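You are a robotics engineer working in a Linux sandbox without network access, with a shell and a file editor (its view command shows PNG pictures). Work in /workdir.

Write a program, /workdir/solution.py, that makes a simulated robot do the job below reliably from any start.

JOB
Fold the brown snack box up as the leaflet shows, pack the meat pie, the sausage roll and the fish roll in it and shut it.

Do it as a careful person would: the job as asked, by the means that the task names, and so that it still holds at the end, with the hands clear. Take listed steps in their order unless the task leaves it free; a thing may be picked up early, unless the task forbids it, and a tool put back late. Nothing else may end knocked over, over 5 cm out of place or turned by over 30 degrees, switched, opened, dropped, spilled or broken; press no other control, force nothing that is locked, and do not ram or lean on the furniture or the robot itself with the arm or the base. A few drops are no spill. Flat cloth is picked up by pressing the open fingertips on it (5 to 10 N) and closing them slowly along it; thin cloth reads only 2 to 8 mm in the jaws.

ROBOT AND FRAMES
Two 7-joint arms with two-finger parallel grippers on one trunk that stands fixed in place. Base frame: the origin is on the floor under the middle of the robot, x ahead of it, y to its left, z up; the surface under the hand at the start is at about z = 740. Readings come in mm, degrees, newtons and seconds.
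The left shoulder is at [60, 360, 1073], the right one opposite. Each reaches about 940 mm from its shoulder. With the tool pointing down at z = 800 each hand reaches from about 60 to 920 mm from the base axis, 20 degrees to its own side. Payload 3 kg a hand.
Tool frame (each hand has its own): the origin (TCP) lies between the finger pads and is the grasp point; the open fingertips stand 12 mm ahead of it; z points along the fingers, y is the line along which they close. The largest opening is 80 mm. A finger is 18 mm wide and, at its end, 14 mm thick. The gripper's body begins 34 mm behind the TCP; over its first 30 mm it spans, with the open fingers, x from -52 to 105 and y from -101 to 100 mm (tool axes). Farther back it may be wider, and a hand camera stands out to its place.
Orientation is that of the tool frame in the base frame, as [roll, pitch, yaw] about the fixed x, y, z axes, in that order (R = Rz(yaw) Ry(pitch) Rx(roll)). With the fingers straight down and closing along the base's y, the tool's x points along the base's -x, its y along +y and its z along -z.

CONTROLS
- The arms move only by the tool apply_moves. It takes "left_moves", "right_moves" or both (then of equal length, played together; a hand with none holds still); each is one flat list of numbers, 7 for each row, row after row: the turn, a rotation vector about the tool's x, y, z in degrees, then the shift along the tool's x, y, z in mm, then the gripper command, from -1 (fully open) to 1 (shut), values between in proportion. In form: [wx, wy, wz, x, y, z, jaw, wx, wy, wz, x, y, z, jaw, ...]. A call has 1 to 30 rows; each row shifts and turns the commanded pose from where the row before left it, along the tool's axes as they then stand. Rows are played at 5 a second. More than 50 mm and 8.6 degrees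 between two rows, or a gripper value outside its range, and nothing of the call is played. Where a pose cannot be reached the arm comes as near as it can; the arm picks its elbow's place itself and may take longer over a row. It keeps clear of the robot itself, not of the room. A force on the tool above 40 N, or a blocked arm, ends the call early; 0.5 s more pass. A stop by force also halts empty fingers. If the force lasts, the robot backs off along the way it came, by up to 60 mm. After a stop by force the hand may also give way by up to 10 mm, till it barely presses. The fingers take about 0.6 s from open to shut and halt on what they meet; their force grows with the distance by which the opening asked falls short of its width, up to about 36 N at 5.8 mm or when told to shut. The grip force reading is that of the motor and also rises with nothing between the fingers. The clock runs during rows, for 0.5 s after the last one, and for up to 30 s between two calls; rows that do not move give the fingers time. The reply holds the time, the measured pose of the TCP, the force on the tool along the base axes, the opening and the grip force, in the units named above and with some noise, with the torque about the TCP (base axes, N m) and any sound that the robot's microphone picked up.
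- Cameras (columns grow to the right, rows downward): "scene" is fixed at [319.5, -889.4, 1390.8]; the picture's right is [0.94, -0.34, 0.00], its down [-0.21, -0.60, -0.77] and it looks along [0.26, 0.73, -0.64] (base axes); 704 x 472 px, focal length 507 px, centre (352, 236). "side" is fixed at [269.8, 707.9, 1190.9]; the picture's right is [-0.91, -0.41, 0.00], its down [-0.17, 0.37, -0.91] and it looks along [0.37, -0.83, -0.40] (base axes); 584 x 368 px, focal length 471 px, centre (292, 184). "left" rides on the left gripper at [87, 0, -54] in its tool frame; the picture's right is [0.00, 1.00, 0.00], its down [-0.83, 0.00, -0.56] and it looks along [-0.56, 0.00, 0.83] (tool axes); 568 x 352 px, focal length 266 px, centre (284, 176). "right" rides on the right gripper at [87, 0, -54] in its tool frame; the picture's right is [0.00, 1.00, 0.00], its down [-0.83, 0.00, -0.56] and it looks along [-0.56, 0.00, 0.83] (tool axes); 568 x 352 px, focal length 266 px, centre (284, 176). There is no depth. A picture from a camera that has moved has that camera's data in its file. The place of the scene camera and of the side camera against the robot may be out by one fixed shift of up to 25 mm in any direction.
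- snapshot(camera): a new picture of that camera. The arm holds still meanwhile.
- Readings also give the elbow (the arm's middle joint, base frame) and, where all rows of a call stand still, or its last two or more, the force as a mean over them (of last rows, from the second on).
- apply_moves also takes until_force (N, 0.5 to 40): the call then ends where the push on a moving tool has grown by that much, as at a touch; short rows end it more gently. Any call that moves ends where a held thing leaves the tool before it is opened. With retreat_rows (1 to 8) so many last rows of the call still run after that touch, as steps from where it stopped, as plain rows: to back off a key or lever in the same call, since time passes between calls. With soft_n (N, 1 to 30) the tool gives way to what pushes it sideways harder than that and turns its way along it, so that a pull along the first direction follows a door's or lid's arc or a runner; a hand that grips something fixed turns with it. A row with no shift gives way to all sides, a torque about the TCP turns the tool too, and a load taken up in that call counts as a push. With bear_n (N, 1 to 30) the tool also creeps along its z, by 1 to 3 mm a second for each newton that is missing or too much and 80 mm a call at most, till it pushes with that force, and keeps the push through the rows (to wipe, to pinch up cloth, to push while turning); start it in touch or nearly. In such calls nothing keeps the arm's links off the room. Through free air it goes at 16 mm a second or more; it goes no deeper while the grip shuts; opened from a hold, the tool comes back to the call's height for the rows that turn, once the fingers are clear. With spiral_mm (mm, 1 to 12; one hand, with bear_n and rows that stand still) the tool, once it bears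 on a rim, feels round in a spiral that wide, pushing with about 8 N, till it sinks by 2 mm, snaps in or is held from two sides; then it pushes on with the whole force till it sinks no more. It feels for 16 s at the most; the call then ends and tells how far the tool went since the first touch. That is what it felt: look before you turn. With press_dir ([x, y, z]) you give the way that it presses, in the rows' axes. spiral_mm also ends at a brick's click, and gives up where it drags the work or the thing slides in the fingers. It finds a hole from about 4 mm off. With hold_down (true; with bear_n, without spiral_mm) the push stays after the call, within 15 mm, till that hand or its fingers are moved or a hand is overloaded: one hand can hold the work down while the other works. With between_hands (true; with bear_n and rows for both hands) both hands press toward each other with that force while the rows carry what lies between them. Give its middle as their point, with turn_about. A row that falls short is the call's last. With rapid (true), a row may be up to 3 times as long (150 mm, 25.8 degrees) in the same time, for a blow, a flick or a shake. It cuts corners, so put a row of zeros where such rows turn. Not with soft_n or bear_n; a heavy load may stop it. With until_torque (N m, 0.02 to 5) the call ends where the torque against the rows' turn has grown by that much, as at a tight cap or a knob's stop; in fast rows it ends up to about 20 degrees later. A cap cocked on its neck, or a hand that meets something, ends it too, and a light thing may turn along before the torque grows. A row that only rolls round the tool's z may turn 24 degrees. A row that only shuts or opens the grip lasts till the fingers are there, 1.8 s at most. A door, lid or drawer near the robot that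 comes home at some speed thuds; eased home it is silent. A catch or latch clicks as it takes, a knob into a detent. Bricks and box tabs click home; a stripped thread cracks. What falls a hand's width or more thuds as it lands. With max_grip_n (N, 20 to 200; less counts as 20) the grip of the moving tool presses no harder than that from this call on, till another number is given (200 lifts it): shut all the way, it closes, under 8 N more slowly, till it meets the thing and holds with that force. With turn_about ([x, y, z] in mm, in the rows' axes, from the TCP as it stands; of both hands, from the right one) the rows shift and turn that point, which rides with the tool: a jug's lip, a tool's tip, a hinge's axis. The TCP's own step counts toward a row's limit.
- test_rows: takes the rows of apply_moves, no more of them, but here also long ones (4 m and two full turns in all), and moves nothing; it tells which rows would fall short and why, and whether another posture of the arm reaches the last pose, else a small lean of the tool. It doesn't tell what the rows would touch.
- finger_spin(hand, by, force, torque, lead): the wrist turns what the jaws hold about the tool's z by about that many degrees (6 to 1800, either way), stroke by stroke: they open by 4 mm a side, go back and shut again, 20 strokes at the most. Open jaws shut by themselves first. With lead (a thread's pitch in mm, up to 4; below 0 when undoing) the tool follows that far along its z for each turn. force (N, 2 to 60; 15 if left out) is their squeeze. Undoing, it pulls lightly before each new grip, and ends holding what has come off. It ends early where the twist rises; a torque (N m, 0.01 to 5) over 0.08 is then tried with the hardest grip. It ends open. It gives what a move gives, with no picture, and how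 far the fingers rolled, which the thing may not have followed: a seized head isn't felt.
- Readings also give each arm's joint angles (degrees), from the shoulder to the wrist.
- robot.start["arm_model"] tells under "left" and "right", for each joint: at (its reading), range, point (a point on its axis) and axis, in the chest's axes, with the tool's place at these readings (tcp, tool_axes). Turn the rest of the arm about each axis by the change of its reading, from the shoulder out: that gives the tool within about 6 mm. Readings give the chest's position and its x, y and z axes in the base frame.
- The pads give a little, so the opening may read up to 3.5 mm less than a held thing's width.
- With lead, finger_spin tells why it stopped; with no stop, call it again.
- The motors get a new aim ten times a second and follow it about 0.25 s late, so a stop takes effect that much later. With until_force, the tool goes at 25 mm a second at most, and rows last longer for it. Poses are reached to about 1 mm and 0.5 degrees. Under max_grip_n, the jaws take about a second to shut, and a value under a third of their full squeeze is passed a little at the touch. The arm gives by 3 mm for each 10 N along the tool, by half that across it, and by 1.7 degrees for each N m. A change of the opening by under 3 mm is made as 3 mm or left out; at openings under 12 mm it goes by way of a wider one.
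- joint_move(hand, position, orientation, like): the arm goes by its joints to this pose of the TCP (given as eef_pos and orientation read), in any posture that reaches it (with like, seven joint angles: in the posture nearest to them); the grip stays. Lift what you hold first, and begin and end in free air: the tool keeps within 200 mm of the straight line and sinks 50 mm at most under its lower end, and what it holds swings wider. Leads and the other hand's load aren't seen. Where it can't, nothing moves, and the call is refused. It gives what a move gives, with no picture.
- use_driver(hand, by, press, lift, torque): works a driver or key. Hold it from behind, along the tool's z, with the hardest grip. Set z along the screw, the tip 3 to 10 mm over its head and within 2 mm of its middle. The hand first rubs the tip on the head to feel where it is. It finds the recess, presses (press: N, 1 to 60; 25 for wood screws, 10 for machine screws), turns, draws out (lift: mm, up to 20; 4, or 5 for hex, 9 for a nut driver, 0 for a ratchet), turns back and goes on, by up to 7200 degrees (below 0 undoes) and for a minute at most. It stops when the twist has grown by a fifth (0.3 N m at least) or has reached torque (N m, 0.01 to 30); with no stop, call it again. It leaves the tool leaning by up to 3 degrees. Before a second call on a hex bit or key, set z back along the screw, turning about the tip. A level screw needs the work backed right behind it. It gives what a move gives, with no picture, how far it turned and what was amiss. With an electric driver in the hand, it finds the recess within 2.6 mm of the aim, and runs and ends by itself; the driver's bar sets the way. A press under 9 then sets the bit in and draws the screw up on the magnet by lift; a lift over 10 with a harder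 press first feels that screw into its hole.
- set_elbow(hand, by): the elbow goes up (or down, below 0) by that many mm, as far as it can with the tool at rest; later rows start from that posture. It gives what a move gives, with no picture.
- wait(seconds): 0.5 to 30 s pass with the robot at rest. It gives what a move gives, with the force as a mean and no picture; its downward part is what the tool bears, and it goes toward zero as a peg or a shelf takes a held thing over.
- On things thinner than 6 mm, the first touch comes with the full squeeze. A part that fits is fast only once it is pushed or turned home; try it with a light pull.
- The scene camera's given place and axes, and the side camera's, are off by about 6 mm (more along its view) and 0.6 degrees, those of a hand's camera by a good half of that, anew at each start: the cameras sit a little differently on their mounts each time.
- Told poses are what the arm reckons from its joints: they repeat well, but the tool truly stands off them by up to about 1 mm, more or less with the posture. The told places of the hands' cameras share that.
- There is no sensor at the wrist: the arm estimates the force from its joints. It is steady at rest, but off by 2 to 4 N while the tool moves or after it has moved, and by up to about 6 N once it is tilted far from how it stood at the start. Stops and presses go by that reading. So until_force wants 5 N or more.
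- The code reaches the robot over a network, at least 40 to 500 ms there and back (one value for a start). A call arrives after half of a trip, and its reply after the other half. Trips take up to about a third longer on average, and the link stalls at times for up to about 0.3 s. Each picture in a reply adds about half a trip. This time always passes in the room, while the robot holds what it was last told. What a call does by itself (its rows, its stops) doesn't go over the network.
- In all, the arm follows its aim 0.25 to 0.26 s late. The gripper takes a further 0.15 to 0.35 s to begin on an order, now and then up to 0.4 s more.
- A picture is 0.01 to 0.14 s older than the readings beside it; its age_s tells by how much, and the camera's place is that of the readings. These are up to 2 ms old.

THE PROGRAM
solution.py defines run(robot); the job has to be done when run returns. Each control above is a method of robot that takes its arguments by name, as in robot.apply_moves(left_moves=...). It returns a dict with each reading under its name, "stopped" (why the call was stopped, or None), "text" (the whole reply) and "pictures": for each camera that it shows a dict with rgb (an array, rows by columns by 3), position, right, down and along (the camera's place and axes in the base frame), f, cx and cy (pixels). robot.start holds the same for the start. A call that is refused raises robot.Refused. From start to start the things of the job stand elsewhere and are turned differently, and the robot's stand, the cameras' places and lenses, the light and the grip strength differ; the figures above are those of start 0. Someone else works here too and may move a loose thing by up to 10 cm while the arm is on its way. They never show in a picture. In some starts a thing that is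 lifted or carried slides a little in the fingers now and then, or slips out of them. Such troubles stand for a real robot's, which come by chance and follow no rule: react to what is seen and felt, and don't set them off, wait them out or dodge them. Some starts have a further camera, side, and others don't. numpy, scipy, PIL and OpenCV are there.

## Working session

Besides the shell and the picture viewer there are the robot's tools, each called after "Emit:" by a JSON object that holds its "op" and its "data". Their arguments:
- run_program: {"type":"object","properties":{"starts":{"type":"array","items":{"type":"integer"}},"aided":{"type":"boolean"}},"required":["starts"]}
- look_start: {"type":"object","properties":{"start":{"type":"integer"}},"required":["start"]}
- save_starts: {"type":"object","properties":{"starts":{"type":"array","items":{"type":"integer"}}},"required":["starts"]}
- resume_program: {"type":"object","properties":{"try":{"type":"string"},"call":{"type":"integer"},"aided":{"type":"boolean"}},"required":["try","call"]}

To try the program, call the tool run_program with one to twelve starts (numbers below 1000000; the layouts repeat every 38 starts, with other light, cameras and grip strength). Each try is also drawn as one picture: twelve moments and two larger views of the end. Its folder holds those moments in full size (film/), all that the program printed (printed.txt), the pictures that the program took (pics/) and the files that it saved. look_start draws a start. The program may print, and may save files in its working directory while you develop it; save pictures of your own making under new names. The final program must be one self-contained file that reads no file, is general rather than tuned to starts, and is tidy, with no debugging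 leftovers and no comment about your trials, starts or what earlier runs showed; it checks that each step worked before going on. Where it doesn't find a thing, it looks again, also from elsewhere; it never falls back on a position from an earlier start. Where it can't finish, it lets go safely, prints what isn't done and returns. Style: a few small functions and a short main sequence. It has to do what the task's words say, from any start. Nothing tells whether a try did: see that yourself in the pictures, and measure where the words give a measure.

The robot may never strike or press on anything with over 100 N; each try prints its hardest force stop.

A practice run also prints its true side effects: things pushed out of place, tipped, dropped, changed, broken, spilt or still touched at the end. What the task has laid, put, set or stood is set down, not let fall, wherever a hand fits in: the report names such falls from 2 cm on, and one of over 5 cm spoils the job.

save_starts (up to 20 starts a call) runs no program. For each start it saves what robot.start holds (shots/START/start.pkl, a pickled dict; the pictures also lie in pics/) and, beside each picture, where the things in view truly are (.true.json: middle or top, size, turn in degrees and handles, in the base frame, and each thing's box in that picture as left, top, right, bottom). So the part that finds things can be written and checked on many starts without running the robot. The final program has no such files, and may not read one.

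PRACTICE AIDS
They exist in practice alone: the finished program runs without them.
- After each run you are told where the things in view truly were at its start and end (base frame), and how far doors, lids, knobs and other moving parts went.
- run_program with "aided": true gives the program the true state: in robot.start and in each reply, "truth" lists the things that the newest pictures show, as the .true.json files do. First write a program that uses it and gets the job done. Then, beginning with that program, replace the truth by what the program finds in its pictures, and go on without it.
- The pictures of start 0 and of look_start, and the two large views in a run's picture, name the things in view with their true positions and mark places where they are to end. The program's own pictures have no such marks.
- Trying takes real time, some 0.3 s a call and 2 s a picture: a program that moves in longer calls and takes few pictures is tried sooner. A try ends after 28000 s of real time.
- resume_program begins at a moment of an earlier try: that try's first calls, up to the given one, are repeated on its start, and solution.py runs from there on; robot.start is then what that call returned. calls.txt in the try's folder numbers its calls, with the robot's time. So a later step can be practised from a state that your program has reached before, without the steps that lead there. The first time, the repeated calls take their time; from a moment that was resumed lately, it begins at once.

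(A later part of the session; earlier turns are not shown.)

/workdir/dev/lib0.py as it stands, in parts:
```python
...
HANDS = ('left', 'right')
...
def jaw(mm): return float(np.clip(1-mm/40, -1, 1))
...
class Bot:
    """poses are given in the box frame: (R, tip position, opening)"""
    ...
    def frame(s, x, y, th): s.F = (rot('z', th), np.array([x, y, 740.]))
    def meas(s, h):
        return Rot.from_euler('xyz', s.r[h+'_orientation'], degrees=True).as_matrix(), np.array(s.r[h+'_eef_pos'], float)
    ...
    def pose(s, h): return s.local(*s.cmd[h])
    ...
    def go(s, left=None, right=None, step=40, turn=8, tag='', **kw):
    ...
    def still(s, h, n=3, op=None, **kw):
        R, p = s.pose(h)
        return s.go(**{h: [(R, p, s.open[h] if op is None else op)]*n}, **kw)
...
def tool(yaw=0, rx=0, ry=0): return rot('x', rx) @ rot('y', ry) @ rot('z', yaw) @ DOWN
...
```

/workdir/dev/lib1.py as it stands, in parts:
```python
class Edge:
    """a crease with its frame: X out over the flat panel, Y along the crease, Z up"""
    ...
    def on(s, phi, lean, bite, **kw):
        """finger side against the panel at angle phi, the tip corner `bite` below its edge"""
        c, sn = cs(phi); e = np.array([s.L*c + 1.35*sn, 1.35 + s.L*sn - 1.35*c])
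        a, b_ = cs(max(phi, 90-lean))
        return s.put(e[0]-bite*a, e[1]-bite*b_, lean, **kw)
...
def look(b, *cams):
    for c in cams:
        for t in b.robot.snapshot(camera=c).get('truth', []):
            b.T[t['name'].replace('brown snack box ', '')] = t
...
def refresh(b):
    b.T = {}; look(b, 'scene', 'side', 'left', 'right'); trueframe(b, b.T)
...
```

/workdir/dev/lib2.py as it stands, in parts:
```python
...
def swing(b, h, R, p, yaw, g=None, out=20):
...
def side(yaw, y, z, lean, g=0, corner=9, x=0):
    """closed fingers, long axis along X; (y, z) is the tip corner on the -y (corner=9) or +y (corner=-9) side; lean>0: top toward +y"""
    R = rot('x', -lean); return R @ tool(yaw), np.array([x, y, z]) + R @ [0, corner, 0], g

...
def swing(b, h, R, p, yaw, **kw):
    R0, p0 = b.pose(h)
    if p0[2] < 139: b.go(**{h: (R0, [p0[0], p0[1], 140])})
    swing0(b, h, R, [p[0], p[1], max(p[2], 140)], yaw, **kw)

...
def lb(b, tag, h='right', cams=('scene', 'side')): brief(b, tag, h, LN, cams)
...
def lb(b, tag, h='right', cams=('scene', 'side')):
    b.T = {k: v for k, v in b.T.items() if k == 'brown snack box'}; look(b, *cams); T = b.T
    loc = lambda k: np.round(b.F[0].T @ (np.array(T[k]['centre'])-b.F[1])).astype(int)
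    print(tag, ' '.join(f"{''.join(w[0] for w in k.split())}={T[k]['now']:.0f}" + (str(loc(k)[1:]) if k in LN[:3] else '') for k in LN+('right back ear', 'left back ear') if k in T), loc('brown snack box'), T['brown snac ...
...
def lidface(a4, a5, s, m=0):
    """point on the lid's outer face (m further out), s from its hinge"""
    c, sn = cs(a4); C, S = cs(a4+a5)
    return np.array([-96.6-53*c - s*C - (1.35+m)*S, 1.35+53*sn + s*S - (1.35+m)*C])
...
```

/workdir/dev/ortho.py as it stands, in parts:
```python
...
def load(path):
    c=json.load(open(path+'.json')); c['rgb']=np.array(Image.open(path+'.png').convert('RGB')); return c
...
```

Emit:
{"op": "resume_program", "data": {"try": "071_start18", "call": 341, "aided": true}}

```text
start 18: the program ran to its end; ended at 634 s after 71 calls; force stops 0; side effects: sn sausage broken; picture: runs/073_start18/film.png
truly, at the start (base frame, mm): brown snack box middle [546.0, -108.0, 741.0], turned 180.0 degrees; meat pie middle [449.0, 214.0, 753.0], turned 61.0 degrees; brown snack box inside top [546.0, -110.0, 743.0], turned 180.0 degrees; sausage roll middle [597.0, 192.0, 753.0], turned 77.0 degrees; fish roll middle [654.0, 291.0, 752.0], turned 3.0 degrees; brown snack box right side middle [428.0, -107.0, 741.0], turned to 0.0 degrees (shut 90.0, open 0.0); brown snack box front wall middle [547.0, 15.0, 741.0], turned to -0.0 degrees (shut 90.0, open 0.0); brown snack box right front ear middle [429.0, 15.0, 741.0], turned to -0.0 degrees (shut 90.0, open 0.0); brown snack box back wall middle [545.0, -231.0, 741.0], turned to -0.0 degrees (shut 90.0, open 0.0); brown snack box inner wall middle [547.0, 75.0, 741.0], turned to -0.0 degrees (shut 90.0, open 0.0); brown snack box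 wall top middle [547.0, 45.0, 741.0], turned to -0.0 degrees (shut 90.0, open 0.0); brown snack box left side middle [664.0, -109.0, 741.0], turned to 0.0 degrees (shut 90.0, open 0.0); brown snack box right back ear middle [427.0, -230.0, 741.0], turned to 0.0 degrees (shut 90.0, open 0.0); brown snack box left front ear middle [665.0, 14.0, 741.0], turned to -0.0 degrees (shut 90.0, open 0.0); brown snack box left back ear middle [663.0, -231.0, 741.0], turned to 0.0 degrees (shut 90.0, open 0.0); brown snack box lid middle [544.0, -349.0, 741.0], turned to 0.0 degrees (shut 90.0, open 0.0)
truly, at the end (base frame, mm): brown snack box middle [510.0, -30.0, 741.0], turned 180.0 degrees; meat pie middle [449.0, 214.0, 753.0], turned 61.0 degrees; brown snack box inside top [510.0, -31.0, 743.0], turned 180.0 degrees; sausage roll middle [597.0, 192.0, 753.0], turned 77.0 degrees; fish roll middle [692.0, 362.0, 752.0], turned -1.0 degrees; brown snack box wall top middle [510.0, 64.0, 795.0], turned to 85.2 degrees (shut 90.0, open 0.0); brown snack box front wall middle [510.0, 67.0, 768.0], turned to 89.5 degrees (shut 90.0, open 0.0); brown snack box inner wall middle [510.0, 60.0, 769.0], turned to 94.0 degrees (shut 90.0, open 0.0); brown snack box lid flap middle [510.0, -334.0, 850.0], turned to 96.7 degrees (shut 90.0, open 0.0); brown snack box left front ear middle [572.0, 64.0, 768.0], turned to 89.6 degrees (shut 90.0, open 0.0); brown snack box right side middle [419.0, -30.0, 768.0], turned to 90.1 degrees (shut 90.0, open 0.0); brown snack box left lid wing middle [596.0, -256.0, 817.0], turned to 93.2 degrees (shut 90.0, open 0.0); brown snack box lid middle [510.0, -260.0, 797.0], turned to -2.1 degrees (shut 90.0, open 0.0); brown snack box right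 lid wing middle [424.0, -256.0, 817.0], turned to 92.5 degrees (shut 90.0, open 0.0); brown snack box left side middle [602.0, -30.0, 768.0], turned to 89.8 degrees (shut 90.0, open 0.0); brown snack box right back ear middle [447.0, -119.0, 768.0], turned to 98.1 degrees (shut 90.0, open 0.0)
truly, parts that move: brown snack box right side turns from 90 (shut) to 0 (open) degrees: 0 at the start, 0 to 90.1 on the way, 90.1 at the end; brown snack box front wall turns from 90 (shut) to 0 (open) degrees: -0 at the start, -0 to 89.5 on the way, 89.5 at the end; brown snack box right front ear turns from 90 (shut) to 0 (open) degrees: -0 at the start, -0 to -0 on the way, -0 at the end; brown snack box back wall turns from 90 (shut) to 0 (open) degrees: -0 at the start, -0 to 23.7 on the way, 23.7 at the end; brown snack box inner wall turns from 90 (shut) to 0 (open) degrees: -0 at the start, -0 to 94 on the way, 94 at the end; brown snack box wall top turns from 90 (shut) to 0 (open) degrees: -0 at the start, -0 to 85.2 on the way, 85.2 at the end; brown snack box left side turns from 90 (shut) to 0 (open) degrees: 0 at the start, 0 to 89.8 on the way, 89.8 at the end; brown snack box right back ear turns from 90 (shut) to 0 (open) degrees: 0 at the start, 0 to 98.1 on the way, 98.1 at the end
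0, 192.0, 753.0] 77.0
sausage roll 45 [597.0, 192.0, 753.0] 77.0
sausage roll 47.0 46.9 0.1 [1.3, 0.8, 1.0] clock: 589.0
sausage roll 43.9 44.0 0.1 [1.3, 0.8, 1.0] clock: 590.2
sausage roll 40.8 41.0 0.1 [1.3, 0.8, 1.1] clock: 591.5
sausage roll 37.7 38.1 0.4 [1.4, 0.8, 1.1] clock: 592.7
[593.9]  L p[ 87.  221.8   7.8] e[-0.2  0.  -0.2] F[1.4 0.8 1.1] op 34.0 2.0 R p[  40.8 -437.2  230.3] e[0.1 0.1 0. ] F[ 0.3 -0.1 -0.9] op 0.0 20.1 stopped in row 3 (left hand): the held thing left the tool; the commanded pose is now the measured one
sausage roll 34.6 34.0 1.9 [1.4, 0.8, 1.2] clock: 594.8
[596.3]  L p[ 86.9 221.9   8. ] e[-0.3  0.1  0. ] F[0.7 1.3 0.6] op 26.4 11.8 R p[  40.8 -437.2  230.3] e[0.1 0.1 0. ] F[ 0.3 -0.3 -0.8] op 0.0 20.5 stopped in row 3 (left hand): the held thing left the tool; the commanded pose is now the measured one
sausage roll 31.5 29.1 17.7 [1.1, 1.1, -0.3] clock: 597.9
before [1.2, 0.8, 0.2] 31.6 1.3
[596.0, 191.0, 768.0]
after [1.3, 0.4, -1.3] 31.6 0.8
swing left 2.3s [ 11.5  -2.9   9.1 153.4   1.1  29.5 -99.3] [121.0, 334.0, 1392.8] [0.2 0.4 0.4] clock: 608.0
meat pie 140 [449.0, 214.0, 753.0] 61.0
meat pie 80 [449.0, 214.0, 753.0] 61.0
meat pie 45 [449.0, 214.0, 753.0] 61.0
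meat pie 66.0 65.6 0.1 [0.8, -0.2, 0.6] clock: 615.2
meat pie 62.9 62.6 0.0 [0.8, -0.1, 0.6] clock: 616.5
meat pie 59.8 59.7 0.1 [0.7, -0.2, 0.6] clock: 617.7
meat pie 56.7 56.8 0.2 [1.0, -0.2, 0.5] clock: 618.9
[620.0]  L p[-61.1 243.7   7.4] e[-0.3 -0.1 -0.6] F[ 0.8 -0.3  0.5] op 46.9 8.4 R p[  40.8 -437.2  230.3] e[ 0.  -0.1  0. ] F[ 1.   0.2 -1.2] op 0.0 20.2 stopped in row 3 (left hand): the held thing left the tool; the commanded pose is now the measured one
meat pie 53.6 53.6 1.0 [0.6, 0.1, -0.9] clock: 620.8
[622.0]  L p[-61.3 243.9   8.3] e[-0.5  0.1  0.3] F[ 0.6  0.1 -0.9] op 44.7 9.6 R p[  40.8 -437.2  230.3] e[ 0.  -0.1  0. ] F[ 1.1  0.1 -1.4] op 0.0 20.2 stopped in row 3 (left hand): the held thing left the tool; the commanded pose is now the measured one
meat pie 50.5 51.2 1.5 [0.6, 0.1, -0.2] clock: 622.9
[624.3]  L p[-61.2 243.9   8.3] e[-0.4  0.1  0.3] F[ 0.7  0.1 -0.8] op 47.3 3.8 R p[  40.8 -437.2  230.3] e[ 0.  -0.1  0. ] F[ 0.9  0.2 -1.1] op 0.0 20.5 stopped in row 3 (left hand): the held thing left the tool; the commanded pose is now the measured one
meat pie 47.4 47.4 4.0 [0.6, 0.1, -0.9] clock: 625.1
meat pie 44.3 45.6 5.5 [0.4, 0.2, 0.1] clock: 626.9
before [0.3, 0.2, 0.5] 45.6 5.4
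[449.0, 215.0, 768.0]
after [0.2, 0.4, -3.2] 45.6 5.5
```

```bash
cd /workdir; head -24 runs/073_start18/printed.txt | cut -c1-260; python - <<'E'
import pickle
s=pickle.load(open('shots/18/start.pkl','rb'))
print(s['text'])
E
```

```text
swing left 3.3s [-35.9  30.6  44.7 115.3 -29.8  46.1  29.2] [264.9, 437.0, 1315.0] [0.2 0.4 0.3] clock: 555.3
fish roll 140 [654.0, 291.0, 752.0] 3.0
fish roll 80 [654.0, 291.0, 752.0] 3.0
fish roll 45 [682.0, 343.0, 752.0] -1.0
fish roll 39.0 38.9 0.0 [0.3, -0.1, 0.5] clock: 562.2
fish roll 35.9 36.0 0.1 [0.3, -0.1, 0.5] clock: 563.5
fish roll 32.8 33.0 0.0 [0.3, -0.1, 0.4] clock: 564.7
fish roll 29.7 29.9 0.0 [0.3, -0.1, 0.4] clock: 565.9
fish roll 26.6 27.0 0.0 [0.3, -0.1, 0.4] clock: 567.1
fish roll 23.5 24.0 0.0 [0.3, -0.1, 0.4] clock: 568.4
fish roll 20.4 20.1 0.1 [0.3, -0.1, 0.4] clock: 569.6
fish roll 17.3 17.0 0.0 [0.3, -0.2, 0.4] clock: 570.9
before [0.3, -0.2, 0.5] 17.0 0.0
[692.0, 362.0, 752.0]
after [0.4, 0.9, -1.6] 17.0 0.1
swing left 3.0s [-30.6  26.   48.6 123.4 -29.5  42.5 -65.4] [253.0, 401.9, 1333.0] [-0.3 -0.4 -0.1] clock: 582.1
sausage roll 140 [597.0, 192.0, 753.0] 77.0
sausage roll 80 [597.0, 192.0, 753.0] 77.0
sausage roll 45 [597.0, 192.0, 753.0] 77.0
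sausage roll 47.0 46.9 0.1 [1.3, 0.8, 1.0] clock: 589.0
sausage roll 43.9 44.0 0.1 [1.3, 0.8, 1.0] clock: 590.2
sausage roll 40.8 41.0 0.1 [1.3, 0.8, 1.1] clock: 591.5
sausage roll 37.7 38.1 0.4 [1.4, 0.8, 1.1] clock: 592.7
[593.9]  L p[ 87.  221.8   7.8] e[-0.2  0.  -0.2] F[1.4 0.8 1.1] op 34.0 2.0 R p[  40.8 -437.2  230.3] e[0.1 0.1 0. ] F[ 0.3 -0.1 -0.9] op 0.0 20.1 stopped in row 3 (left hand): the held thing left the tool; the commanded pose is now the measured one
clock: 0.0
left_eef_pos: [596.7, 307.7, 983.7]
left_orientation: [-180.0, 0.0, -180.0]
left_force: [0.0, 0.0, 0.0]
left_wrist_torque: [0.0, 0.0, 0.0]
left_opening: 80.1
left_finger_force: 0.0
left_joint angles: [5.5, 4.6, 0.0, 126.5, 0.0, 48.9, 5.5]
left_elbow: [167.1, 349.9, 1381.1]
right_eef_pos: [509.2, -95.7, 1049.6]
right_orientation: [179.9, 0.0, 179.8]
right_force: [0.0, 0.0, 0.0]
right_wrist_torque: [0.0, 0.0, 0.0]
right_opening: 80.1
right_finger_force: 0.0
right_joint angles: [25.5, -3.2, 4.9, 125.6, 0.4, 57.5, 30.4]
right_elbow: [115.0, -326.0, 1393.0]
chest position: [-0.1, -0.1, 1072.7]
chest axes: [[1.0, -0.0004, 0.0], [0.0004, 1.0, 0.0], [0.0, 0.0, 1.0]]
```

```bash
cd /workdir; cat > dev/e27.py <<'E'
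def raw(b, h, gs, tag, **kw):
    r = b.robot.apply_moves(**{h+'_moves': [float(v) for g in gs for v in (0, 0, 0, 0, 0, 0, jaw(g))]}, **kw); b.r = r; b.open[h] = gs[-1]
    o = f"{tag} ask {gs[-1]} [{r['clock']:.1f}] {r[h+'_opening']}/{r[h+'_finger_force']} {r['stopped']}"
    if r['stopped']: b.cmd = {k: b.meas(k) for k in HANDS}
    for _ in range(3):
        r = b.robot.wait(seconds=0.5); o += f" | {r[h+'_opening']}/{r[h+'_finger_force']}"
    print(o)
def run(robot):
    b = Bot(robot); b.frame(509.8, -29.8, 0); b.strict = True
    look(b, 'scene', 'side')
    b.go(left=(b.pose('left')[0], [0, 150, 200], 80))
    for n in ('meat pie', 'fish roll'):
        for k, z in enumerate((140, 45, 45, 45)):
            t = b.T[n]; c = np.array(t['centre'])-b.F[1]; yaw = (t['yaw']+180) % 180-180
            if yaw < -150: yaw += 180
            w = t['size'][1]; R = tool(yaw); p = np.array([c[0], c[1], 8])
            if k == 0: swing(b, 'left', tool(yaw), [c[0], c[1], 140], yaw)
            else: b.go(left=(R, [c[0], c[1], z], 80))
            look(b, 'left')
        print(n, z, b.T[n]['centre'], b.T[n]['yaw'])
        b.go(left=[(R, p+[0, 0, 37], w+18), (R, p, w+18), (R, p, w+18)], until_force=6)
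        for gs in ([w-2], [w-4], [w-6], [w+1, w-3], [w-4]*4):
            raw(b, 'left', gs, n); raw(b, 'left', [w+12], '   open')
        b.go(left=[(R, p+[0, 0, 100], w+18)]); look(b, 'left')
E
cat dev/lib0.py dev/lib1.py dev/lib2.py dev/e27.py > solution.py
```

```text
(no output)
```

Emit:
{"op": "resume_program", "data": {"try": "071_start18", "call": 341, "aided": true}}

```text
start 18: the program ran to its end; ended at 669 s after 106 calls; force stops 0; side effects: none; picture: runs/074_start18/film.png
truly, at the start (base frame, mm): brown snack box middle [546.0, -108.0, 741.0], turned 180.0 degrees; meat pie middle [449.0, 214.0, 753.0], turned 61.0 degrees; brown snack box inside top [546.0, -110.0, 743.0], turned 180.0 degrees; sausage roll middle [597.0, 192.0, 753.0], turned 77.0 degrees; fish roll middle [654.0, 291.0, 752.0], turned 3.0 degrees; brown snack box right side middle [428.0, -107.0, 741.0], turned to 0.0 degrees (shut 90.0, open 0.0); brown snack box front wall middle [547.0, 15.0, 741.0], turned to -0.0 degrees (shut 90.0, open 0.0); brown snack box right front ear middle [429.0, 15.0, 741.0], turned to -0.0 degrees (shut 90.0, open 0.0); brown snack box back wall middle [545.0, -231.0, 741.0], turned to -0.0 degrees (shut 90.0, open 0.0); brown snack box inner wall middle [547.0, 75.0, 741.0], turned to -0.0 degrees (shut 90.0, open 0.0); brown snack box wall top middle [547.0, 45.0, 741.0], turned to -0.0 degrees (shut 90.0, open 0.0); brown snack box left side middle [664.0, -109.0, 741.0], turned to 0.0 degrees (shut 90.0, open 0.0); brown snack box right back ear middle [427.0, -230.0, 741.0], turned to 0.0 degrees (shut 90.0, open 0.0); brown snack box left front ear middle [665.0, 14.0, 741.0], turned to -0.0 degrees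 (shut 90.0, open 0.0); brown snack box left back ear middle [663.0, -231.0, 741.0], turned to 0.0 degrees (shut 90.0, open 0.0); brown snack box lid middle [544.0, -349.0, 741.0], turned to 0.0 degrees (shut 90.0, open 0.0)
truly, at the end (base frame, mm): brown snack box middle [510.0, -30.0, 741.0], turned 180.0 degrees; meat pie middle [449.0, 214.0, 753.0], turned 60.0 degrees; brown snack box inside top [510.0, -31.0, 743.0], turned 180.0 degrees; sausage roll middle [597.0, 192.0, 753.0], turned 77.0 degrees; fish roll middle [692.0, 363.0, 752.0], turned -1.0 degrees; brown snack box lid flap middle [510.0, -334.0, 850.0], turned to 96.7 degrees (shut 90.0, open 0.0); brown snack box left lid wing middle [596.0, -256.0, 817.0], turned to 93.2 degrees (shut 90.0, open 0.0); brown snack box lid middle [510.0, -260.0, 797.0], turned to -2.1 degrees (shut 90.0, open 0.0); brown snack box right lid wing middle [424.0, -256.0, 817.0], turned to 92.5 degrees (shut 90.0, open 0.0); brown snack box left front ear middle [572.0, 64.0, 768.0], turned to 89.6 degrees (shut 90.0, open 0.0); brown snack box wall top middle [510.0, 64.0, 795.0], turned to 85.2 degrees (shut 90.0, open 0.0); brown snack box front wall middle [510.0, 67.0, 768.0], turned to 89.5 degrees (shut 90.0, open 0.0); brown snack box inner wall middle [510.0, 60.0, 769.0], turned to 94.0 degrees (shut 90.0, open 0.0); brown snack box back wall middle [510.0, -151.0, 752.0], turned to 23.7 degrees (shut 90.0, open 0.0); brown snack box left back ear middle [572.0, -120.0, 768.0], turned to 96.1 degrees (shut 90.0, open 0.0); brown snack box left side middle [602.0, -30.0, 768.0], turned to 89.8 degrees (shut 90.0, open 0.0)
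truly, parts that move: brown snack box right side turns from 90 (shut) to 0 (open) degrees: 0 at the start, 0 to 90.1 on the way, 90.1 at the end; brown snack box front wall turns from 90 (shut) to 0 (open) degrees: -0 at the start, -0 to 89.5 on the way, 89.5 at the end; brown snack box right front ear turns from 90 (shut) to 0 (open) degrees: -0 at the start, -0 to -0 on the way, -0 at the end; brown snack box back wall turns from 90 (shut) to 0 (open) degrees: -0 at the start, -0 to 23.7 on the way, 23.7 at the end; brown snack box inner wall turns from 90 (shut) to 0 (open) degrees: -0 at the start, -0 to 94 on the way, 94 at the end; brown snack box wall top turns from 90 (shut) to 0 (open) degrees: -0 at the start, -0 to 85.2 on the way, 85.2 at the end; brown snack box left side turns from 90 (shut) to 0 (open) degrees: 0 at the start, 0 to 89.8 on the way, 89.8 at the end; brown snack box right back ear turns from 90 (shut) to 0 (open) degrees: 0 at the start, 0 to 98.1 on the way, 98.1 at the end
swing left 1.5s [ 22.9  -3.   -2.5 153.6   0.   29.2 -98.7] [121.9, 338.0, 1393.0] [-0.5  0.8 -0.1] clock: 553.5
meat pie 45 [449.0, 214.0, 753.0] 61.0
meat pie ask 55.0 [561.1] 55.3/0.6 None | 55.3/0.6 | 55.3/0.8 | 55.3/1.1
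   open ask 69.0 [565.7] 69.4/0.1 None | 69.4/0.1 | 69.4/0.2 | 69.4/0.1
meat pie ask 53.0 [570.5] 52.2/2.1 stopped in row 1 (left hand): the held thing left the tool; the commanded pose is now the measured one | 52.0/1.4 | 52.0/1.5 | 52.0/1.6
   open ask 69.0 [574.9] 69.0/0.1 None | 69.0/0.1 | 69.0/0.1 | 69.0/0.2
meat pie ask 51.0 [580.6] 51.2/0.1 stopped in row 1 (left hand): the held thing left the tool; the commanded pose is now the measured one | 51.5/1.0 | 44.2/6.7 | 51.3/1.2
   open ask 69.0 [585.2] 69.4/0.0 None | 69.4/0.0 | 69.4/0.0 | 69.4/0.1
meat pie ask 54.0 [589.9] 50.2/16.1 None | 54.1/0.4 | 54.1/0.2 | 54.1/0.5
   open ask 69.0 [594.5] 69.0/0.0 None | 69.0/0.1 | 69.0/0.0 | 69.0/0.1
meat pie ask 53.0 [599.7] 53.4/0.5 None | 53.2/0.9 | 53.2/0.7 | 53.4/0.5
   open ask 69.0 [604.3] 69.4/0.1 None | 69.4/0.0 | 69.4/0.1 | 69.4/0.0
swing left 3.8s [-35.9  30.6  44.6 115.3 -29.4  45.9  28.8] [264.9, 437.2, 1315.0] [0.4 0.3 0.2] clock: 613.7
fish roll 45 [692.0, 362.0, 752.0] -1.0
fish roll ask 28.0 [621.9] 28.4/0.9 None | 28.4/0.7 | 28.4/1.0 | 28.4/1.0
   open ask 42.0 [626.4] 42.3/0.0 None | 42.3/0.0 | 42.3/0.1 | 42.3/0.0
fish roll ask 26.0 [631.1] 25.7/3.7 stopped in row 1 (left hand): the held thing left the tool; the commanded pose is now the measured one | 25.7/3.5 | 25.7/3.8 | 25.7/3.4
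   open ask 42.0 [635.6] 41.7/0.1 None | 41.7/0.1 | 41.7/0.1 | 41.7/0.0
fish roll ask 24.0 [640.2] 25.3/4.5 None | 25.3/4.0 | 25.3/4.2 | 25.3/3.9
   open ask 42.0 [644.8] 42.3/0.0 None | 42.3/0.1 | 42.3/0.1 | 42.3/0.0
fish roll ask 27.0 [649.5] 27.2/2.2 None | 27.0/2.4 | 27.0/2.5 | 27.0/2.3
   open ask 42.0 [653.9] 42.0/0.1 None | 42.0/0.1 | 42.0/0.1 | 42.0/0.0
fish roll ask 26.0 [659.0] 26.9/2.1 None | 26.9/1.9 | 26.9/2.3 | 26.9/2.5
   open ask 42.0 [664.0] 41.8/0.0 None | 41.8/0.1 | 41.8/0.0 | 41.8/0.0
```

```bash
cd /workdir; grep -n "" runs/074_start18/calls.txt | sed -n 340,362p; cat > dev/e28.py <<'E'
def raw(b, h, g, tag, n=24):
    r = b.robot.apply_moves(**{h+'_moves': [0, 0, 0, 0.3, 0, 0, jaw(g)]}); b.r = r; b.open[h] = g; t0 = r['clock']
    o = f"{tag} ask {g} {r[h+'_opening']}/{r[h+'_finger_force']} {bool(r['stopped'])}"
    for _ in range(n):
        r = b.robot.test_rows(**{h+'_moves': [0, 0, 0, 0, 0, 0, jaw(g)]})
        if h+'_opening' not in r: r = b.robot.snapshot(camera='left')
        o += f" |{r['clock']-t0:.2f} {r[h+'_opening']}/{r[h+'_finger_force']}"
    print(o)
    b.robot.apply_moves(**{h+'_moves': [0, 0, 0, -0.3, 0, 0, jaw(g+12)]}); b.robot.wait(seconds=1)
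def run(robot):
    b = Bot(robot); b.frame(509.8, -29.8, 0); b.strict = True
    print(robot.test_rows(left_moves=[0,0,0,0,0,0,-1]).keys())
    look(b, 'scene', 'side')
    b.go(left=(b.pose('left')[0], [0, 150, 200], 80))
    for n in ('meat pie',):
        t = b.T[n]; c = np.array(t['centre'])-b.F[1]; yaw = (t['yaw']+180) % 180-180
        w = t['size'][1]; R = tool(yaw); p = np.array([c[0], c[1], 8])
        swing(b, 'left', tool(yaw), [c[0], c[1], 140], yaw)
        b.go(left=[(R, p+[0, 0, 37], w+8), (R, p, w+8), (R, p, w+8)])
        for g in (w-2, w-3, w-4, w-6): raw(b, 'left', g, n, 16)
E
cat dev/lib0.py dev/lib1.py dev/lib2.py dev/e28.py > solution.py
```

```text
340:340 549.5 s snapshot
341:341 549.7 s snapshot
342:342 549.8 s snapshot
343:343 550.0 s snapshot
344:344 552.0 s apply_moves
345:345 553.5 s joint_move
346:346 553.6 s snapshot
347:347 554.9 s apply_moves
348:348 555.0 s snapshot
349:349 555.9 s apply_moves
350:350 556.0 s snapshot
351:351 556.8 s apply_moves
352:352 557.0 s snapshot
353:353 559.9 s apply_moves
354:354 561.1 s apply_moves
355:355 562.3 s wait
356:356 563.4 s wait
357:357 564.5 s wait
358:358 565.7 s apply_moves
359:359 566.9 s wait
360:360 568.0 s wait
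361:361 569.1 s wait
362:362 570.5 s apply_moves
```

Emit:
{"op": "resume_program", "data": {"try": "071_start18", "call": 341, "aided": true}}

```text
start 18: the program crashed; ended at 557 s after 9 calls; force stops 0; side effects: sn pie is still touched; picture: runs/075_start18/film.png
truly, at the start (base frame, mm): brown snack box middle [546.0, -108.0, 741.0], turned 180.0 degrees; meat pie middle [449.0, 214.0, 753.0], turned 61.0 degrees; brown snack box inside top [546.0, -110.0, 743.0], turned 180.0 degrees; sausage roll middle [597.0, 192.0, 753.0], turned 77.0 degrees; fish roll middle [654.0, 291.0, 752.0], turned 3.0 degrees; brown snack box right side middle [428.0, -107.0, 741.0], turned to 0.0 degrees (shut 90.0, open 0.0); brown snack box front wall middle [547.0, 15.0, 741.0], turned to -0.0 degrees (shut 90.0, open 0.0); brown snack box right front ear middle [429.0, 15.0, 741.0], turned to -0.0 degrees (shut 90.0, open 0.0); brown snack box back wall middle [545.0, -231.0, 741.0], turned to -0.0 degrees (shut 90.0, open 0.0); brown snack box inner wall middle [547.0, 75.0, 741.0], turned to -0.0 degrees (shut 90.0, open 0.0); brown snack box wall top middle [547.0, 45.0, 741.0], turned to -0.0 degrees (shut 90.0, open 0.0); brown snack box left side middle [664.0, -109.0, 741.0], turned to 0.0 degrees (shut 90.0, open 0.0); brown snack box right back ear middle [427.0, -230.0, 741.0], turned to 0.0 degrees (shut 90.0, open 0.0); brown snack box left front ear middle [665.0, 14.0, 741.0], turned to -0.0 degrees (shut 90.0, open 0.0); brown snack box left back ear middle [663.0, -231.0, 741.0], turned to 0.0 degrees (shut 90.0, open 0.0); brown snack box lid middle [544.0, -349.0, 741.0], turned to 0.0 degrees (shut 90.0, open 0.0)
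truly, at the end (base frame, mm): brown snack box middle [510.0, -30.0, 741.0], turned 180.0 degrees; meat pie middle [448.0, 215.0, 753.0], turned 61.0 degrees; brown snack box inside top [510.0, -31.0, 743.0], turned 180.0 degrees; sausage roll middle [597.0, 192.0, 753.0], turned 77.0 degrees; fish roll middle [654.0, 291.0, 752.0], turned 3.0 degrees; brown snack box front wall middle [510.0, 67.0, 768.0], turned to 89.5 degrees (shut 90.0, open 0.0); brown snack box wall top middle [510.0, 64.0, 795.0], turned to 85.2 degrees (shut 90.0, open 0.0); brown snack box inner wall middle [510.0, 60.0, 769.0], turned to 94.0 degrees (shut 90.0, open 0.0); brown snack box lid flap middle [510.0, -334.0, 850.0], turned to 96.7 degrees (shut 90.0, open 0.0); brown snack box left front ear middle [572.0, 64.0, 768.0], turned to 89.6 degrees (shut 90.0, open 0.0); brown snack box right side middle [419.0, -30.0, 768.0], turned to 90.1 degrees (shut 90.0, open 0.0); brown snack box left lid wing middle [596.0, -256.0, 817.0], turned to 93.2 degrees (shut 90.0, open 0.0); brown snack box lid middle [510.0, -260.0, 797.0], turned to -2.1 degrees (shut 90.0, open 0.0); brown snack box left side middle [602.0, -30.0, 768.0], turned to 89.8 degrees (shut 90.0, open 0.0); brown snack box right lid wing middle [424.0, -256.0, 817.0], turned to 92.5 degrees (shut 90.0, open 0.0); brown snack box right back ear middle [447.0, -119.0, 768.0], turned to 98.1 degrees (shut 90.0, open 0.0)
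truly, parts that move: brown snack box right side turns from 90 (shut) to 0 (open) degrees: 0 at the start, 0 to 90.1 on the way, 90.1 at the end; brown snack box front wall turns from 90 (shut) to 0 (open) degrees: -0 at the start, -0 to 89.5 on the way, 89.5 at the end; brown snack box right front ear turns from 90 (shut) to 0 (open) degrees: -0 at the start, -0 to -0 on the way, -0 at the end; brown snack box back wall turns from 90 (shut) to 0 (open) degrees: -0 at the start, -0 to 23.7 on the way, 23.7 at the end; brown snack box inner wall turns from 90 (shut) to 0 (open) degrees: -0 at the start, -0 to 94 on the way, 94 at the end; brown snack box wall top turns from 90 (shut) to 0 (open) degrees: -0 at the start, -0 to 85.2 on the way, 85.2 at the end; brown snack box left side turns from 90 (shut) to 0 (open) degrees: 0 at the start, 0 to 89.8 on the way, 89.8 at the end; brown snack box right back ear turns from 90 (shut) to 0 (open) degrees: 0 at the start, 0 to 98.1 on the way, 98.1 at the end
dict_keys(['stopped', 'text', 'every row is in reach', 'truth', 'pictures'])
swing left 1.4s [ 22.5  -2.9  -1.9 153.5   0.3  29.2 -99. ] [121.9, 337.0, 1393.0] [0.2 0.  0.1] clock: 553.5
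Traceback (most recent call last):
  File "solution.py", line 609, in run
    for g in (w-2, w-3, w-4, w-6): raw(b, 'left', g, n, 16)
                                   ~~~^^^^^^^^^^^^^^^^^^^^^
  File "solution.py", line 596, in raw
    o += f" |{r['clock']-t0:.2f} {r[h+'_opening']}/{r[h+'_finger_force']}"
              ~^^^^^^^^^
KeyError: 'clock'
```

```bash
cd /workdir; cat >> dev/lib2.py <<'E'
def pack(b):
    look(b, 'scene', 'side')
    b.go(left=(b.pose('left')[0], [0, 150, 200], 80))
    for n, slot, ys in (('fish roll', (0, -57), 0), ('meat pie', (-32, 18), 90), ('sausage roll', (42, 18), 90)):
        for k, z in enumerate((140, 45, 45, 45)):
            t = b.T[n]; c = b.F[0].T @ (np.array(t['centre'])-b.F[1]); yaw = (t['yaw']+90-ys) % 180-90+ys
            w = t['size'][1]; R = tool(yaw); p = np.array([c[0], c[1], 6])
            if k == 0: swing(b, 'left', tool(yaw), [c[0], c[1], 140], yaw)
            else: b.go(left=(R, [c[0], c[1], z], 80))
            look(b, 'left')
        g = w-2.5; S = lambda s: print(n, s, b.r['left_opening'], b.r['left_finger_force'], np.array(b.r['left_force']))
        b.go(left=[(R, p+[0, 0, 37], w+18), (R, p, w+18), (R, p, w+18)], until_force=6)
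        b.go(left=(R, p, g)); S('shut')
        b.go(left=[(R, p+[0, 0, z], g) for z in (3, 8, 16, 30, 45, 62)]); S('up')
        R2 = tool(ys); q = np.array([*slot, 68.])
        b.go(left=(R2, q, g), step=20, turn=5); S('over'); look(b, 'left'); print(b.F[0].T @ (np.array(b.T[n]['centre'])-b.F[1]), b.T[n]['yaw'], b.T[n]['tilt'])
        b.go(left=[(R2, [*slot, z], g) for z in (55, 40, 28, 18, 13, 11)]); S('down')
        b.go(left=[(R2, [*slot, 11], w+7)]*2+[(R2, [*slot, 100], w+7)], step=20); look(b, 'left'); print(b.F[0].T @ (np.array(b.T[n]['centre'])-b.F[1]), b.T[n]['yaw'])
def close(b, sx=1, s=150):
    R = tool(-90, rx=-35); p = np.array([91.5*sx, 58, 34.])
    swing(b, 'left', tool(-90, rx=-12), [p[0], 100, 180], -90)
    b.go(left=[(R, p-60*R[:, 2], 24), (R, p, 24), (R, p, 0), (R, p, 0)]+[(R, p-[0, 0, z], 0) for z in (1, 2, 3)])
    E = Edge(0, -96.6, -90, -90, 236)
    def P(a): return E.on(a, np.interp(a, [25, 70], [55, 20]), 30)
    R1, p1, g = P(17)
    swing(b, 'right', tool(-90, rx=30), p1+[0, -60, 150], -90)
    b.go(right=[(R1, p1+[0, -60, 40], 0), (R1, p1+[0, -50, 0], 0), P(17)])
    b.go(right=[P(a) for a in np.linspace(17, 90, 25)[1:]]); lb(b, 'up', cams=('scene', 'side', 'right'))
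    def Q(a5, s=s, m=0): y, z = lidface(90, a5, s, m); return side(-90, y, z, -20, corner=-9)
    b.go(right=[Q(a) for a in np.linspace(0, 28, 10)]); lb(b, '28', cams=('scene', 'side', 'right'))
    b.go(left=[(R, p, 0), (R, p, 24), (R, p, 24), (R, p-50*R[:, 2], 24), (R, p-50*R[:, 2]+[0, 150, 30], 24)]); lb(b, 'free', cams=('scene', 'side', 'right', 'left'))
    for lo, hi in ((28, 50), (50, 65), (65, 73), (73, 79), (79, 85), (85, 91)):
        b.go(right=[Q(a) for a in np.linspace(lo, hi, int((hi-lo)/1.5)+1)[1:]]); lb(b, str(hi), cams=('scene', 'side', 'left'))
    b.still('right', 15)
    b.go(right=[Q(91, m=m) for m in (3, 6, 10, 20, 40, 80, 120)]); lb(b, 'off', cams=('scene', 'side', 'left'))
    b.still('right', 25); lb(b, 'later', cams=('scene', 'side', 'left'))
E
cat > dev/e29.py <<'E'
def run(robot):
    b = Bot(robot); b.frame(509.8, -29.8, 0); b.strict = True
    pack(b); refresh(b); close(b)
E
cat dev/lib0.py dev/lib1.py dev/lib2.py dev/e29.py > solution.py
```

```text
(no output)
```

Emit:
{"op": "resume_program", "data": {"try": "071_start18", "call": 341, "aided": true}}

```text
start 18: the program ran to its end; ended at 675 s after 111 calls; force stops 0; side effects: meat pie was let fall 4 cm into its place; picture: runs/076_start18/film.png
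truly, at the start (base frame, mm): brown snack box middle [546.0, -108.0, 741.0], turned 180.0 degrees; meat pie middle [449.0, 214.0, 753.0], turned 61.0 degrees; brown snack box inside top [546.0, -110.0, 743.0], turned 180.0 degrees; sausage roll middle [597.0, 192.0, 753.0], turned 77.0 degrees; fish roll middle [654.0, 291.0, 752.0], turned 3.0 degrees; brown snack box right side middle [428.0, -107.0, 741.0], turned to 0.0 degrees (shut 90.0, open 0.0); brown snack box front wall middle [547.0, 15.0, 741.0], turned to -0.0 degrees (shut 90.0, open 0.0); brown snack box right front ear middle [429.0, 15.0, 741.0], turned to -0.0 degrees (shut 90.0, open 0.0); brown snack box back wall middle [545.0, -231.0, 741.0], turned to -0.0 degrees (shut 90.0, open 0.0); brown snack box inner wall middle [547.0, 75.0, 741.0], turned to -0.0 degrees (shut 90.0, open 0.0); brown snack box wall top middle [547.0, 45.0, 741.0], turned to -0.0 degrees (shut 90.0, open 0.0); brown snack box left side middle [664.0, -109.0, 741.0], turned to 0.0 degrees (shut 90.0, open 0.0); brown snack box right back ear middle [427.0, -230.0, 741.0], turned to 0.0 degrees (shut 90.0, open 0.0); brown snack box left front ear middle [665.0, 14.0, 741.0], turned to -0.0 degrees (shut 90.0, open 0.0); brown snack box left back ear middle [663.0, -231.0, 741.0], turned to 0.0 degrees (shut 90.0, open 0.0); brown snack box lid middle [544.0, -349.0, 741.0], turned to 0.0 degrees (shut 90.0, open 0.0)
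truly, at the end (base frame, mm): brown snack box middle [511.0, -22.0, 741.0], turned 180.0 degrees; meat pie middle [446.0, 197.0, 753.0], turned 72.0 degrees; sausage roll middle [553.0, -5.0, 756.0], turned 89.0 degrees; fish roll middle [512.0, -80.0, 755.0], turned 0.0 degrees; brown snack box lid flap middle [511.0, 29.0, 888.0], turned to 97.2 degrees (shut 90.0, open 0.0); brown snack box lid middle [511.0, -54.0, 851.0], turned to 59.5 degrees (shut 90.0, open 0.0); brown snack box right lid wing middle [425.0, -38.0, 836.0], turned to 92.4 degrees (shut 90.0, open 0.0); brown snack box left lid wing middle [597.0, -39.0, 836.0], turned to 93.1 degrees (shut 90.0, open 0.0); brown snack box wall top middle [511.0, 72.0, 795.0], turned to 85.3 degrees (shut 90.0, open 0.0); brown snack box inner wall middle [511.0, 68.0, 769.0], turned to 93.9 degrees (shut 90.0, open 0.0); brown snack box front wall middle [512.0, 75.0, 768.0], turned to 89.5 degrees (shut 90.0, open 0.0); brown snack box right side middle [419.0, -21.0, 768.0], turned to 90.0 degrees (shut 90.0, open 0.0); brown snack box left side middle [603.0, -23.0, 768.0], turned to 89.8 degrees (shut 90.0, open 0.0); brown snack box back wall middle [510.0, -122.0, 768.0], turned to 82.2 degrees (shut 90.0, open 0.0); brown snack box right back ear middle [448.0, -115.0, 768.0], turned to 90.6 degrees (shut 90.0, open 0.0); brown snack box left back ear middle [573.0, -115.0, 768.0], turned to 90.2 degrees (shut 90.0, open 0.0)
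truly, parts that move: brown snack box right side turns from 90 (shut) to 0 (open) degrees: 0 at the start, 0 to 90.1 on the way, 90 at the end; brown snack box front wall turns from 90 (shut) to 0 (open) degrees: -0 at the start, -0 to 89.5 on the way, 89.5 at the end; brown snack box right front ear turns from 90 (shut) to 0 (open) degrees: -0 at the start, -0 to 89.6 on the way, 89.6 at the end; brown snack box back wall turns from 90 (shut) to 0 (open) degrees: -0 at the start, -0 to 90.7 on the way, 82.2 at the end; brown snack box inner wall turns from 90 (shut) to 0 (open) degrees: -0 at the start, -0 to 94 on the way, 93.9 at the end; brown snack box wall top turns from 90 (shut) to 0 (open) degrees: -0 at the start, -0 to 85.3 on the way, 85.3 at the end; brown snack box left side turns from 90 (shut) to 0 (open) degrees: 0 at the start, 0 to 89.8 on the way, 89.8 at the end; brown snack box right back ear turns from 90 (shut) to 0 (open) degrees: 0 at the start, 0 to 98.1 on the way, 90.6 at the end
4  0.2] F[-0.2 -0.9  1.8] op 54.2 0.8 R p[  40.8 -437.2  230.3] e[-0.1 -0.2  0. ] F[ 0.2 -0.6 -0.2] op 0.0 20.6 stopped in row 1 (left hand): the held thing left the tool; the commanded pose is now the measured one
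meat pie shut 54.2 0.7 [ 0.2 -0.7  1.6]
meat pie up 54.1 0.2 [ 0.9 -0.3 -0.8]
meat pie over 54.1 0.1 [-0.3  1.  -0.7]
[-63.8 226.8  13. ] 72.0 0
meat pie down 54.1 0.0 [ 1.2 -0.3  1. ]
[-63.8 226.8  13. ] 72.0
swing left 2.3s [ 26.1  17.5  -8.8 124.5   4.3  38.4  91.4] [221.1, 294.9, 1350.1] [-0.2  0.8 -0.1] clock: 600.7
sausage roll shut 35.4 1.3 [ 0.8 -0.1  1.4]
[608.6]  L p[ 87.2 221.2   6.9] e[ -0.   -0.6 -61.1] F[ 0.4 -0.3  0.3] op 35.2 1.4 R p[  40.9 -436.9  230.3] e[-0.1 -0.2  0. ] F[ 0.4 -1.3 -1.1] op 0.0 19.8 stopped in row 1 (left hand): the held thing left the tool; the commanded pose is now the measured one
sausage roll up 35.4 1.0 [ 0.7 -0.7 -1. ]
sausage roll over 35.2 1.4 [ 1.   0.9 -1.6]
[41.2 17.8 74. ] 90.0 0
sausage roll down 35.2 1.4 [-0.5  0.2  0.6]
[42.2 18.8 16. ] 90.0
frame [509.8 -29.8] 0.0
swing left 5.3s [ 26.3  18.8  -0.2 116.6  17.1  40.6 -76.5] [220.8, 280.9, 1346.0] [ 0.1 -0.1  0.3] clock: 624.6
swing right 4.0s [-16.2  -0.4   2.3 139.8  36.7  54.6  50.7] [137.9, -379.0, 1390.2] [-0.3 -0.2  0.2] clock: 632.1
up bw=85[-99  28] l=7[-98 146] lf=97[-73 234] rlw=92 llw=93 lbe=96 [1 0 1] 0 L [0. 1. 6.] R [ 1. -2.  0.]
28 bw=91[-96  28] l=28[-52 135] lf=97[  9 203] rlw=92 llw=93 [1 0 1] 0 L [0. 1. 7.] R [ 1. -1.  0.]
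free bw=91[-94  28] l=27[-51 136] lf=97[  9 205] rlw=92 llw=93 rbe=98 lbe=96 [1 2 1] 0 L [ 3.  0. -0.] R [ 1. -0.  0.]
50 bw=91[-89  28] l=48[-20 115] lf=97[ 61 158] rlw=92 llw=93 rbe=98 lbe=96 [1 8 1] 0 L [ 3. -0. -0.] R [ 1. -1.  0.]
65 bw=91[-89  28] l=64[-6 94] lf=97[ 84 113] rlw=92 llw=93 rbe=98 lbe=96 [1 8 1] 0 L [ 3. -0. -0.] R [ 1. -1.  1.]
73 bw=91[-88  28] l=72[ 0 81] lf=97[91 86] rlw=92 llw=93 rbe=98 lbe=96 [1 8 1] 0 L [ 3. -0. -0.] R [ 1. -2.  0.]
79 bw=91[-88  28] l=80[ 2 70] lf=97[93 64] rlw=92 llw=93 rbe=98 lbe=96 [1 8 1] 0 L [ 3. -0. -0.] R [-0. -1.  1.]
85 bw=91[-88  28] l=87[ 3 59] lf=97[93 41] rlw=92 llw=93 lbe=96 [1 8 1] 0 L [ 3. -0. -0.] R [-0. -0.  1.]
91 bw=91[-88  28] l=92[ 4 51] lf=97[91 26] rlw=92 llw=93 lbe=96 [1 8 1] 0 L [ 3. -0. -0.] R [-3. -2. 12.]
off bw=82[-92  28] l=60[-24 111] lf=97[ 59 148] rlw=92 llw=93 rbe=91 lbe=90 [1 8 1] 0 L [ 2.  0. -0.] R [ 2.  1. -1.]
later bw=82[-92  28] l=60[-24 111] lf=97[ 59 148] rlw=92 llw=93 rbe=91 lbe=90 [1 8 1] 0 L [2. 0. 0.] R [ 1.  1. -1.]
```

```bash
cd /workdir; head -12 runs/076_start18/printed.txt | cut -c1-220; cat dev/kin.py; cat dev/e22.py dev/e23.py dev/e24.py dev/e25.py; ls runs/076_start18/pics | tail -42 | tr '\n' ' '
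```

```text
swing left 3.3s [-36.1  30.6  44.8 115.5 -30.2  45.7  29.5] [264.9, 438.0, 1315.0] [ 0.6  0.3 -0.1] clock: 555.3
[563.1]  L p[181.2 390.8   6.1] e[-1.  -1.   0.1] F[0.9 0.1 1.2] op 27.4 2.0 R p[  40.8 -437.2  230.3] e[-0.1  0.   0.1] F[ 0.5  0.  -0.8] op 0.0 20.6 stopped in row 1 (left hand): the held thing left the tool; the comma
fish roll shut 27.4 2.0 [ 0.8 -0.8  0.9]
fish roll up 27.5 2.5 [ 0.4 -0.6 -1.8]
fish roll over 27.4 1.3 [ 1.  -0.4 -1.2]
[  1.2 -57.2  74. ] 0.0 0
fish roll down 27.4 1.1 [0.9 0.7 0.7]
[  1.2 -57.2  15. ] 0.0
swing left 2.3s [  8.9  -2.8  11.8 153.3   1.   29.5  81.1] [121.9, 333.1, 1393.0] [ 0.2  0.4 -0.3] clock: 579.3
[587.5]  L p[-61.  243.4   6.2] e[-0.2 -0.4  0.2] F[-0.2 -0.9  1.8] op 54.2 0.8 R p[  40.8 -437.2  230.3] e[-0.1 -0.2  0. ] F[ 0.2 -0.6 -0.2] op 0.0 20.6 stopped in row 1 (left hand): the held thing left the tool; the co
meat pie shut 54.2 0.7 [ 0.2 -0.7  1.6]
meat pie up 54.1 0.2 [ 0.9 -0.3 -0.8]
import numpy as np, pickle
from scipy.spatial.transform import Rotation as Rot
from scipy.optimize import least_squares
exec(open('/workdir/dev/lib0.py').read())
exec(open('/workdir/dev/lib1.py').read())
S = pickle.load(open('/workdir/shots/18/start.pkl','rb')); M = S['arm_model']; CH = np.array([0,0,1073.])
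def fk(h, q):
    m = M[h]; R = np.eye(3); t = np.zeros(3); pts = []
    for i in range(7):
        p = np.array(m['point'][i]); pts.append(R@p+t+CH)
        Q = rot(m['axis'][i], q[i]-m['at'][i]); t = t + R@(p-Q@p); R = R@Q
    return R@np.array(m['tool_axes']).T, R@np.array(m['tcp'])+t+CH, pts
def ik(h, R, p, q0, elbow=None, w=0.01):
    lo, hi = np.array(M[h]['range']).T
    def f(q):
        R1, p1, pts = fk(h, q)
        return np.r_[p1-p, 300*Rot.from_matrix(R.T@R1).as_rotvec(), w*(q-q0) if elbow is None else 0.02*(pts[3]-elbow)]
    r = least_squares(f, np.clip(q0, lo+1, hi-1), bounds=(lo, hi))
    return r.x, np.linalg.norm(r.fun[:6]), fk(h, r.x)[2]
def world(F, R, p):
    Q = rot('z', F[2]); R = Q@R
    return R, Q@np.array(p, float)+[F[0], F[1], 740]-12*R[:,2]
def skel(h,q):
    R,p,P=fk(h,q); z=R[:,2]
    return {'fore':(P[3],P[4]),'l6':(P[4],p-207*z),'l7':(p-207*z,p-100*z),'hand':(p-65*z-70*R[:,1],p-65*z+70*R[:,1]),'fing':(p-40*z,p+12*z),'cam':(p+R@[87,0,-66],)*2,'blk':(p+R@[-40,0,-70],)*2}
def dist(a,b):
    t=np.linspace(0,1,21)[:,None]; A=a[0]+t*(a[1]-a[0]); B=b[0]+t*(b[1]-b[0]); return np.linalg.norm(A[:,None]-B[None],axis=2).min()
def axes(h,q):
    m = M[h]; R = np.eye(3); out=[]
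    for i in range(7):
        out.append(R@np.array(m['axis'][i])); R = R@rot(m['axis'][i], q[i]-m['at'][i])
    return out
skel0 = skel
def skel(h,q):
    S_=skel0(h,q); w=S_['l6'][0]; a=axes(h,q)[5]*(-1 if h=='left' else 1); e=S_['fore'][0]
    S_['bulge']=(w+80*a, w+80*a+0.45*(e-w)); return S_
def near(A,B,n=4): return sorted((round(dist(A[i],B[j])),'L'+i,'R'+j) for i in A for j in B if i in ('bulge','fore','l6') or j in ('bulge','fore','l6'))[:n]
def run(robot):
    b = Bot(robot); refresh(b)
    G = (tool(0), np.array([0, 93.1, 17.]), 0); E = Edge(-87.1, -225, 180, 0, 43)
    def P(al, out=0, dz=0):
        R, p, g = E.on(0, 27, 14); y, z = lidpt(al, 128)
        return R, np.array([p[0]-out, y, p[2]+z-1.35+dz]), 0
    b.go(left=[(tool(0), [0, 93.1, 90], 36), (tool(0), G[1], 36), G, G], right=[P(0, 40, 80), P(0, 35, -3)])
    b.go(left=[(G[0], G[1]-[0, 0, z], 0) for z in (1, 2, 3, 4, 5, 6)], right=[P(0, 0, -3)], step=8); lb(b, 'down')
    for lo, hi in ((0, 8), (8, 16), (16, 24), (24, 32), (32, 44)):
        b.go(right=[P(a) for a in np.arange(lo, hi+1, 2)[1:]]); lb(b, f'a{hi}')
    b.still('right', 10)
    b.go(right=[P(a) for a in range(40, 5, -5)]+[P(10, 40), P(10, 40, 80)]); lb(b, 'rest')
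def run(robot):
    b = Bot(robot); refresh(b); b.frame(559, -10, 0)
    b.go(left=(tool(0), [-140, -200, 170], 0))
    lid_fold(b, Edge(-87.1, -250, 180, 0, 43), tool(180, rx=8, ry=15), 25, -235, (180, 0), o='right', h='left')
    refresh(b)
def run(robot):
    b = Bot(robot); b.frame(497, 0, 38)
    lid_fold(b, Edge(-87.1, -238, 180, 0, 43), tool(180, rx=-12), 25, -220, (-180, 0), leans=(25, 25), press=12, like=[-80,65,85,140,-80,60,15])
    refresh(b)
def run(robot):
    b = Bot(robot); b.frame(559, -10, 0); b.strict = False; h = 'right'
    J = lambda t: print(t, np.round(b.r[h+'_joint angles']), np.round(b.r[h+'_elbow']), b.local(*b.meas(h))[1])
    b.go(left=(tool(0), [20, 100, 260], 0)); lift(b, h, 80)
    E = Edge(-87.1, -255, 180, 0, 43)
    jm(b, h, tool(0), [-100,-300,230], [-85,62,75,158,-105,55,80])
    b.still(h, 25); J('still')
    for w in ((tool(0), [-175,-255,230], 0), (tool(0), [-175,-255,136], 0), (tool(0, ry=-12), [-175,-255,66], 0)):
        b.go(right=w); J('go')
    b.still(h, 25); J('still')
    for k in range(3):
        b.go(right=[(tool(0, ry=-12), [-175,-255,166], 0), (tool(0, ry=-12), [-175,-255,66], 0)]); J('updown')
    b.go(right=(tool(0, ry=-25), [-175,-255,26], 0)); J('low')
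    b.go(right=(tool(0), [-175,-255,136], 0)); J('up')
    b.go(right=(tool(0), [-100,-300,230], 0)); J('up')
    for k in range(3):
        b.go(right=[(tool(0), [50,-400,230], 0), (tool(0), [-100,-300,230], 0)]); J('side')
    b.r = robot.set_elbow(hand=h, by=200); b.cmd[h] = b.meas(h); J('elbow')
    for k in range(3):
        b.go(right=[(tool(0), [50,-400,230], 0), (tool(0), [-100,-300,230], 0)]); J('side')
    for w in ((tool(0), [-175,-255,136], 0), (tool(0, ry=-12), [-175,-255,66], 0), (tool(0, ry=-12), [-175,-255,16], 0), (tool(0, ry=-18), [-175,-255,16], 0), (tool(0, ry=-25), [-175,-255,16], 0)):
        b.go(right=w); J('go')
485_scene.json 485_scene.png 486_side.json 486_side.png 487_left.json 487_left.png 489_scene.json 489_scene.png 490_side.json 490_side.png 491_left.json 491_left.png 493_scene.json 493_scene.png 494_side.json 494_side.png 495_left.json 495_left.png 497_scene.json 497_scene.png 498_side.json 498_side.png 499_left.json 499_left.png 501_scene.json 501_scene.png 502_side.json 502_side.png 503_left.json 503_left.png 506_scene.json 506_scene.png 507_side.json 507_side.png 508_left.json 508_left.png 510_scene.json 510_scene.png 511_side.json 511_side.png 512_left.json 512_left.png 
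```

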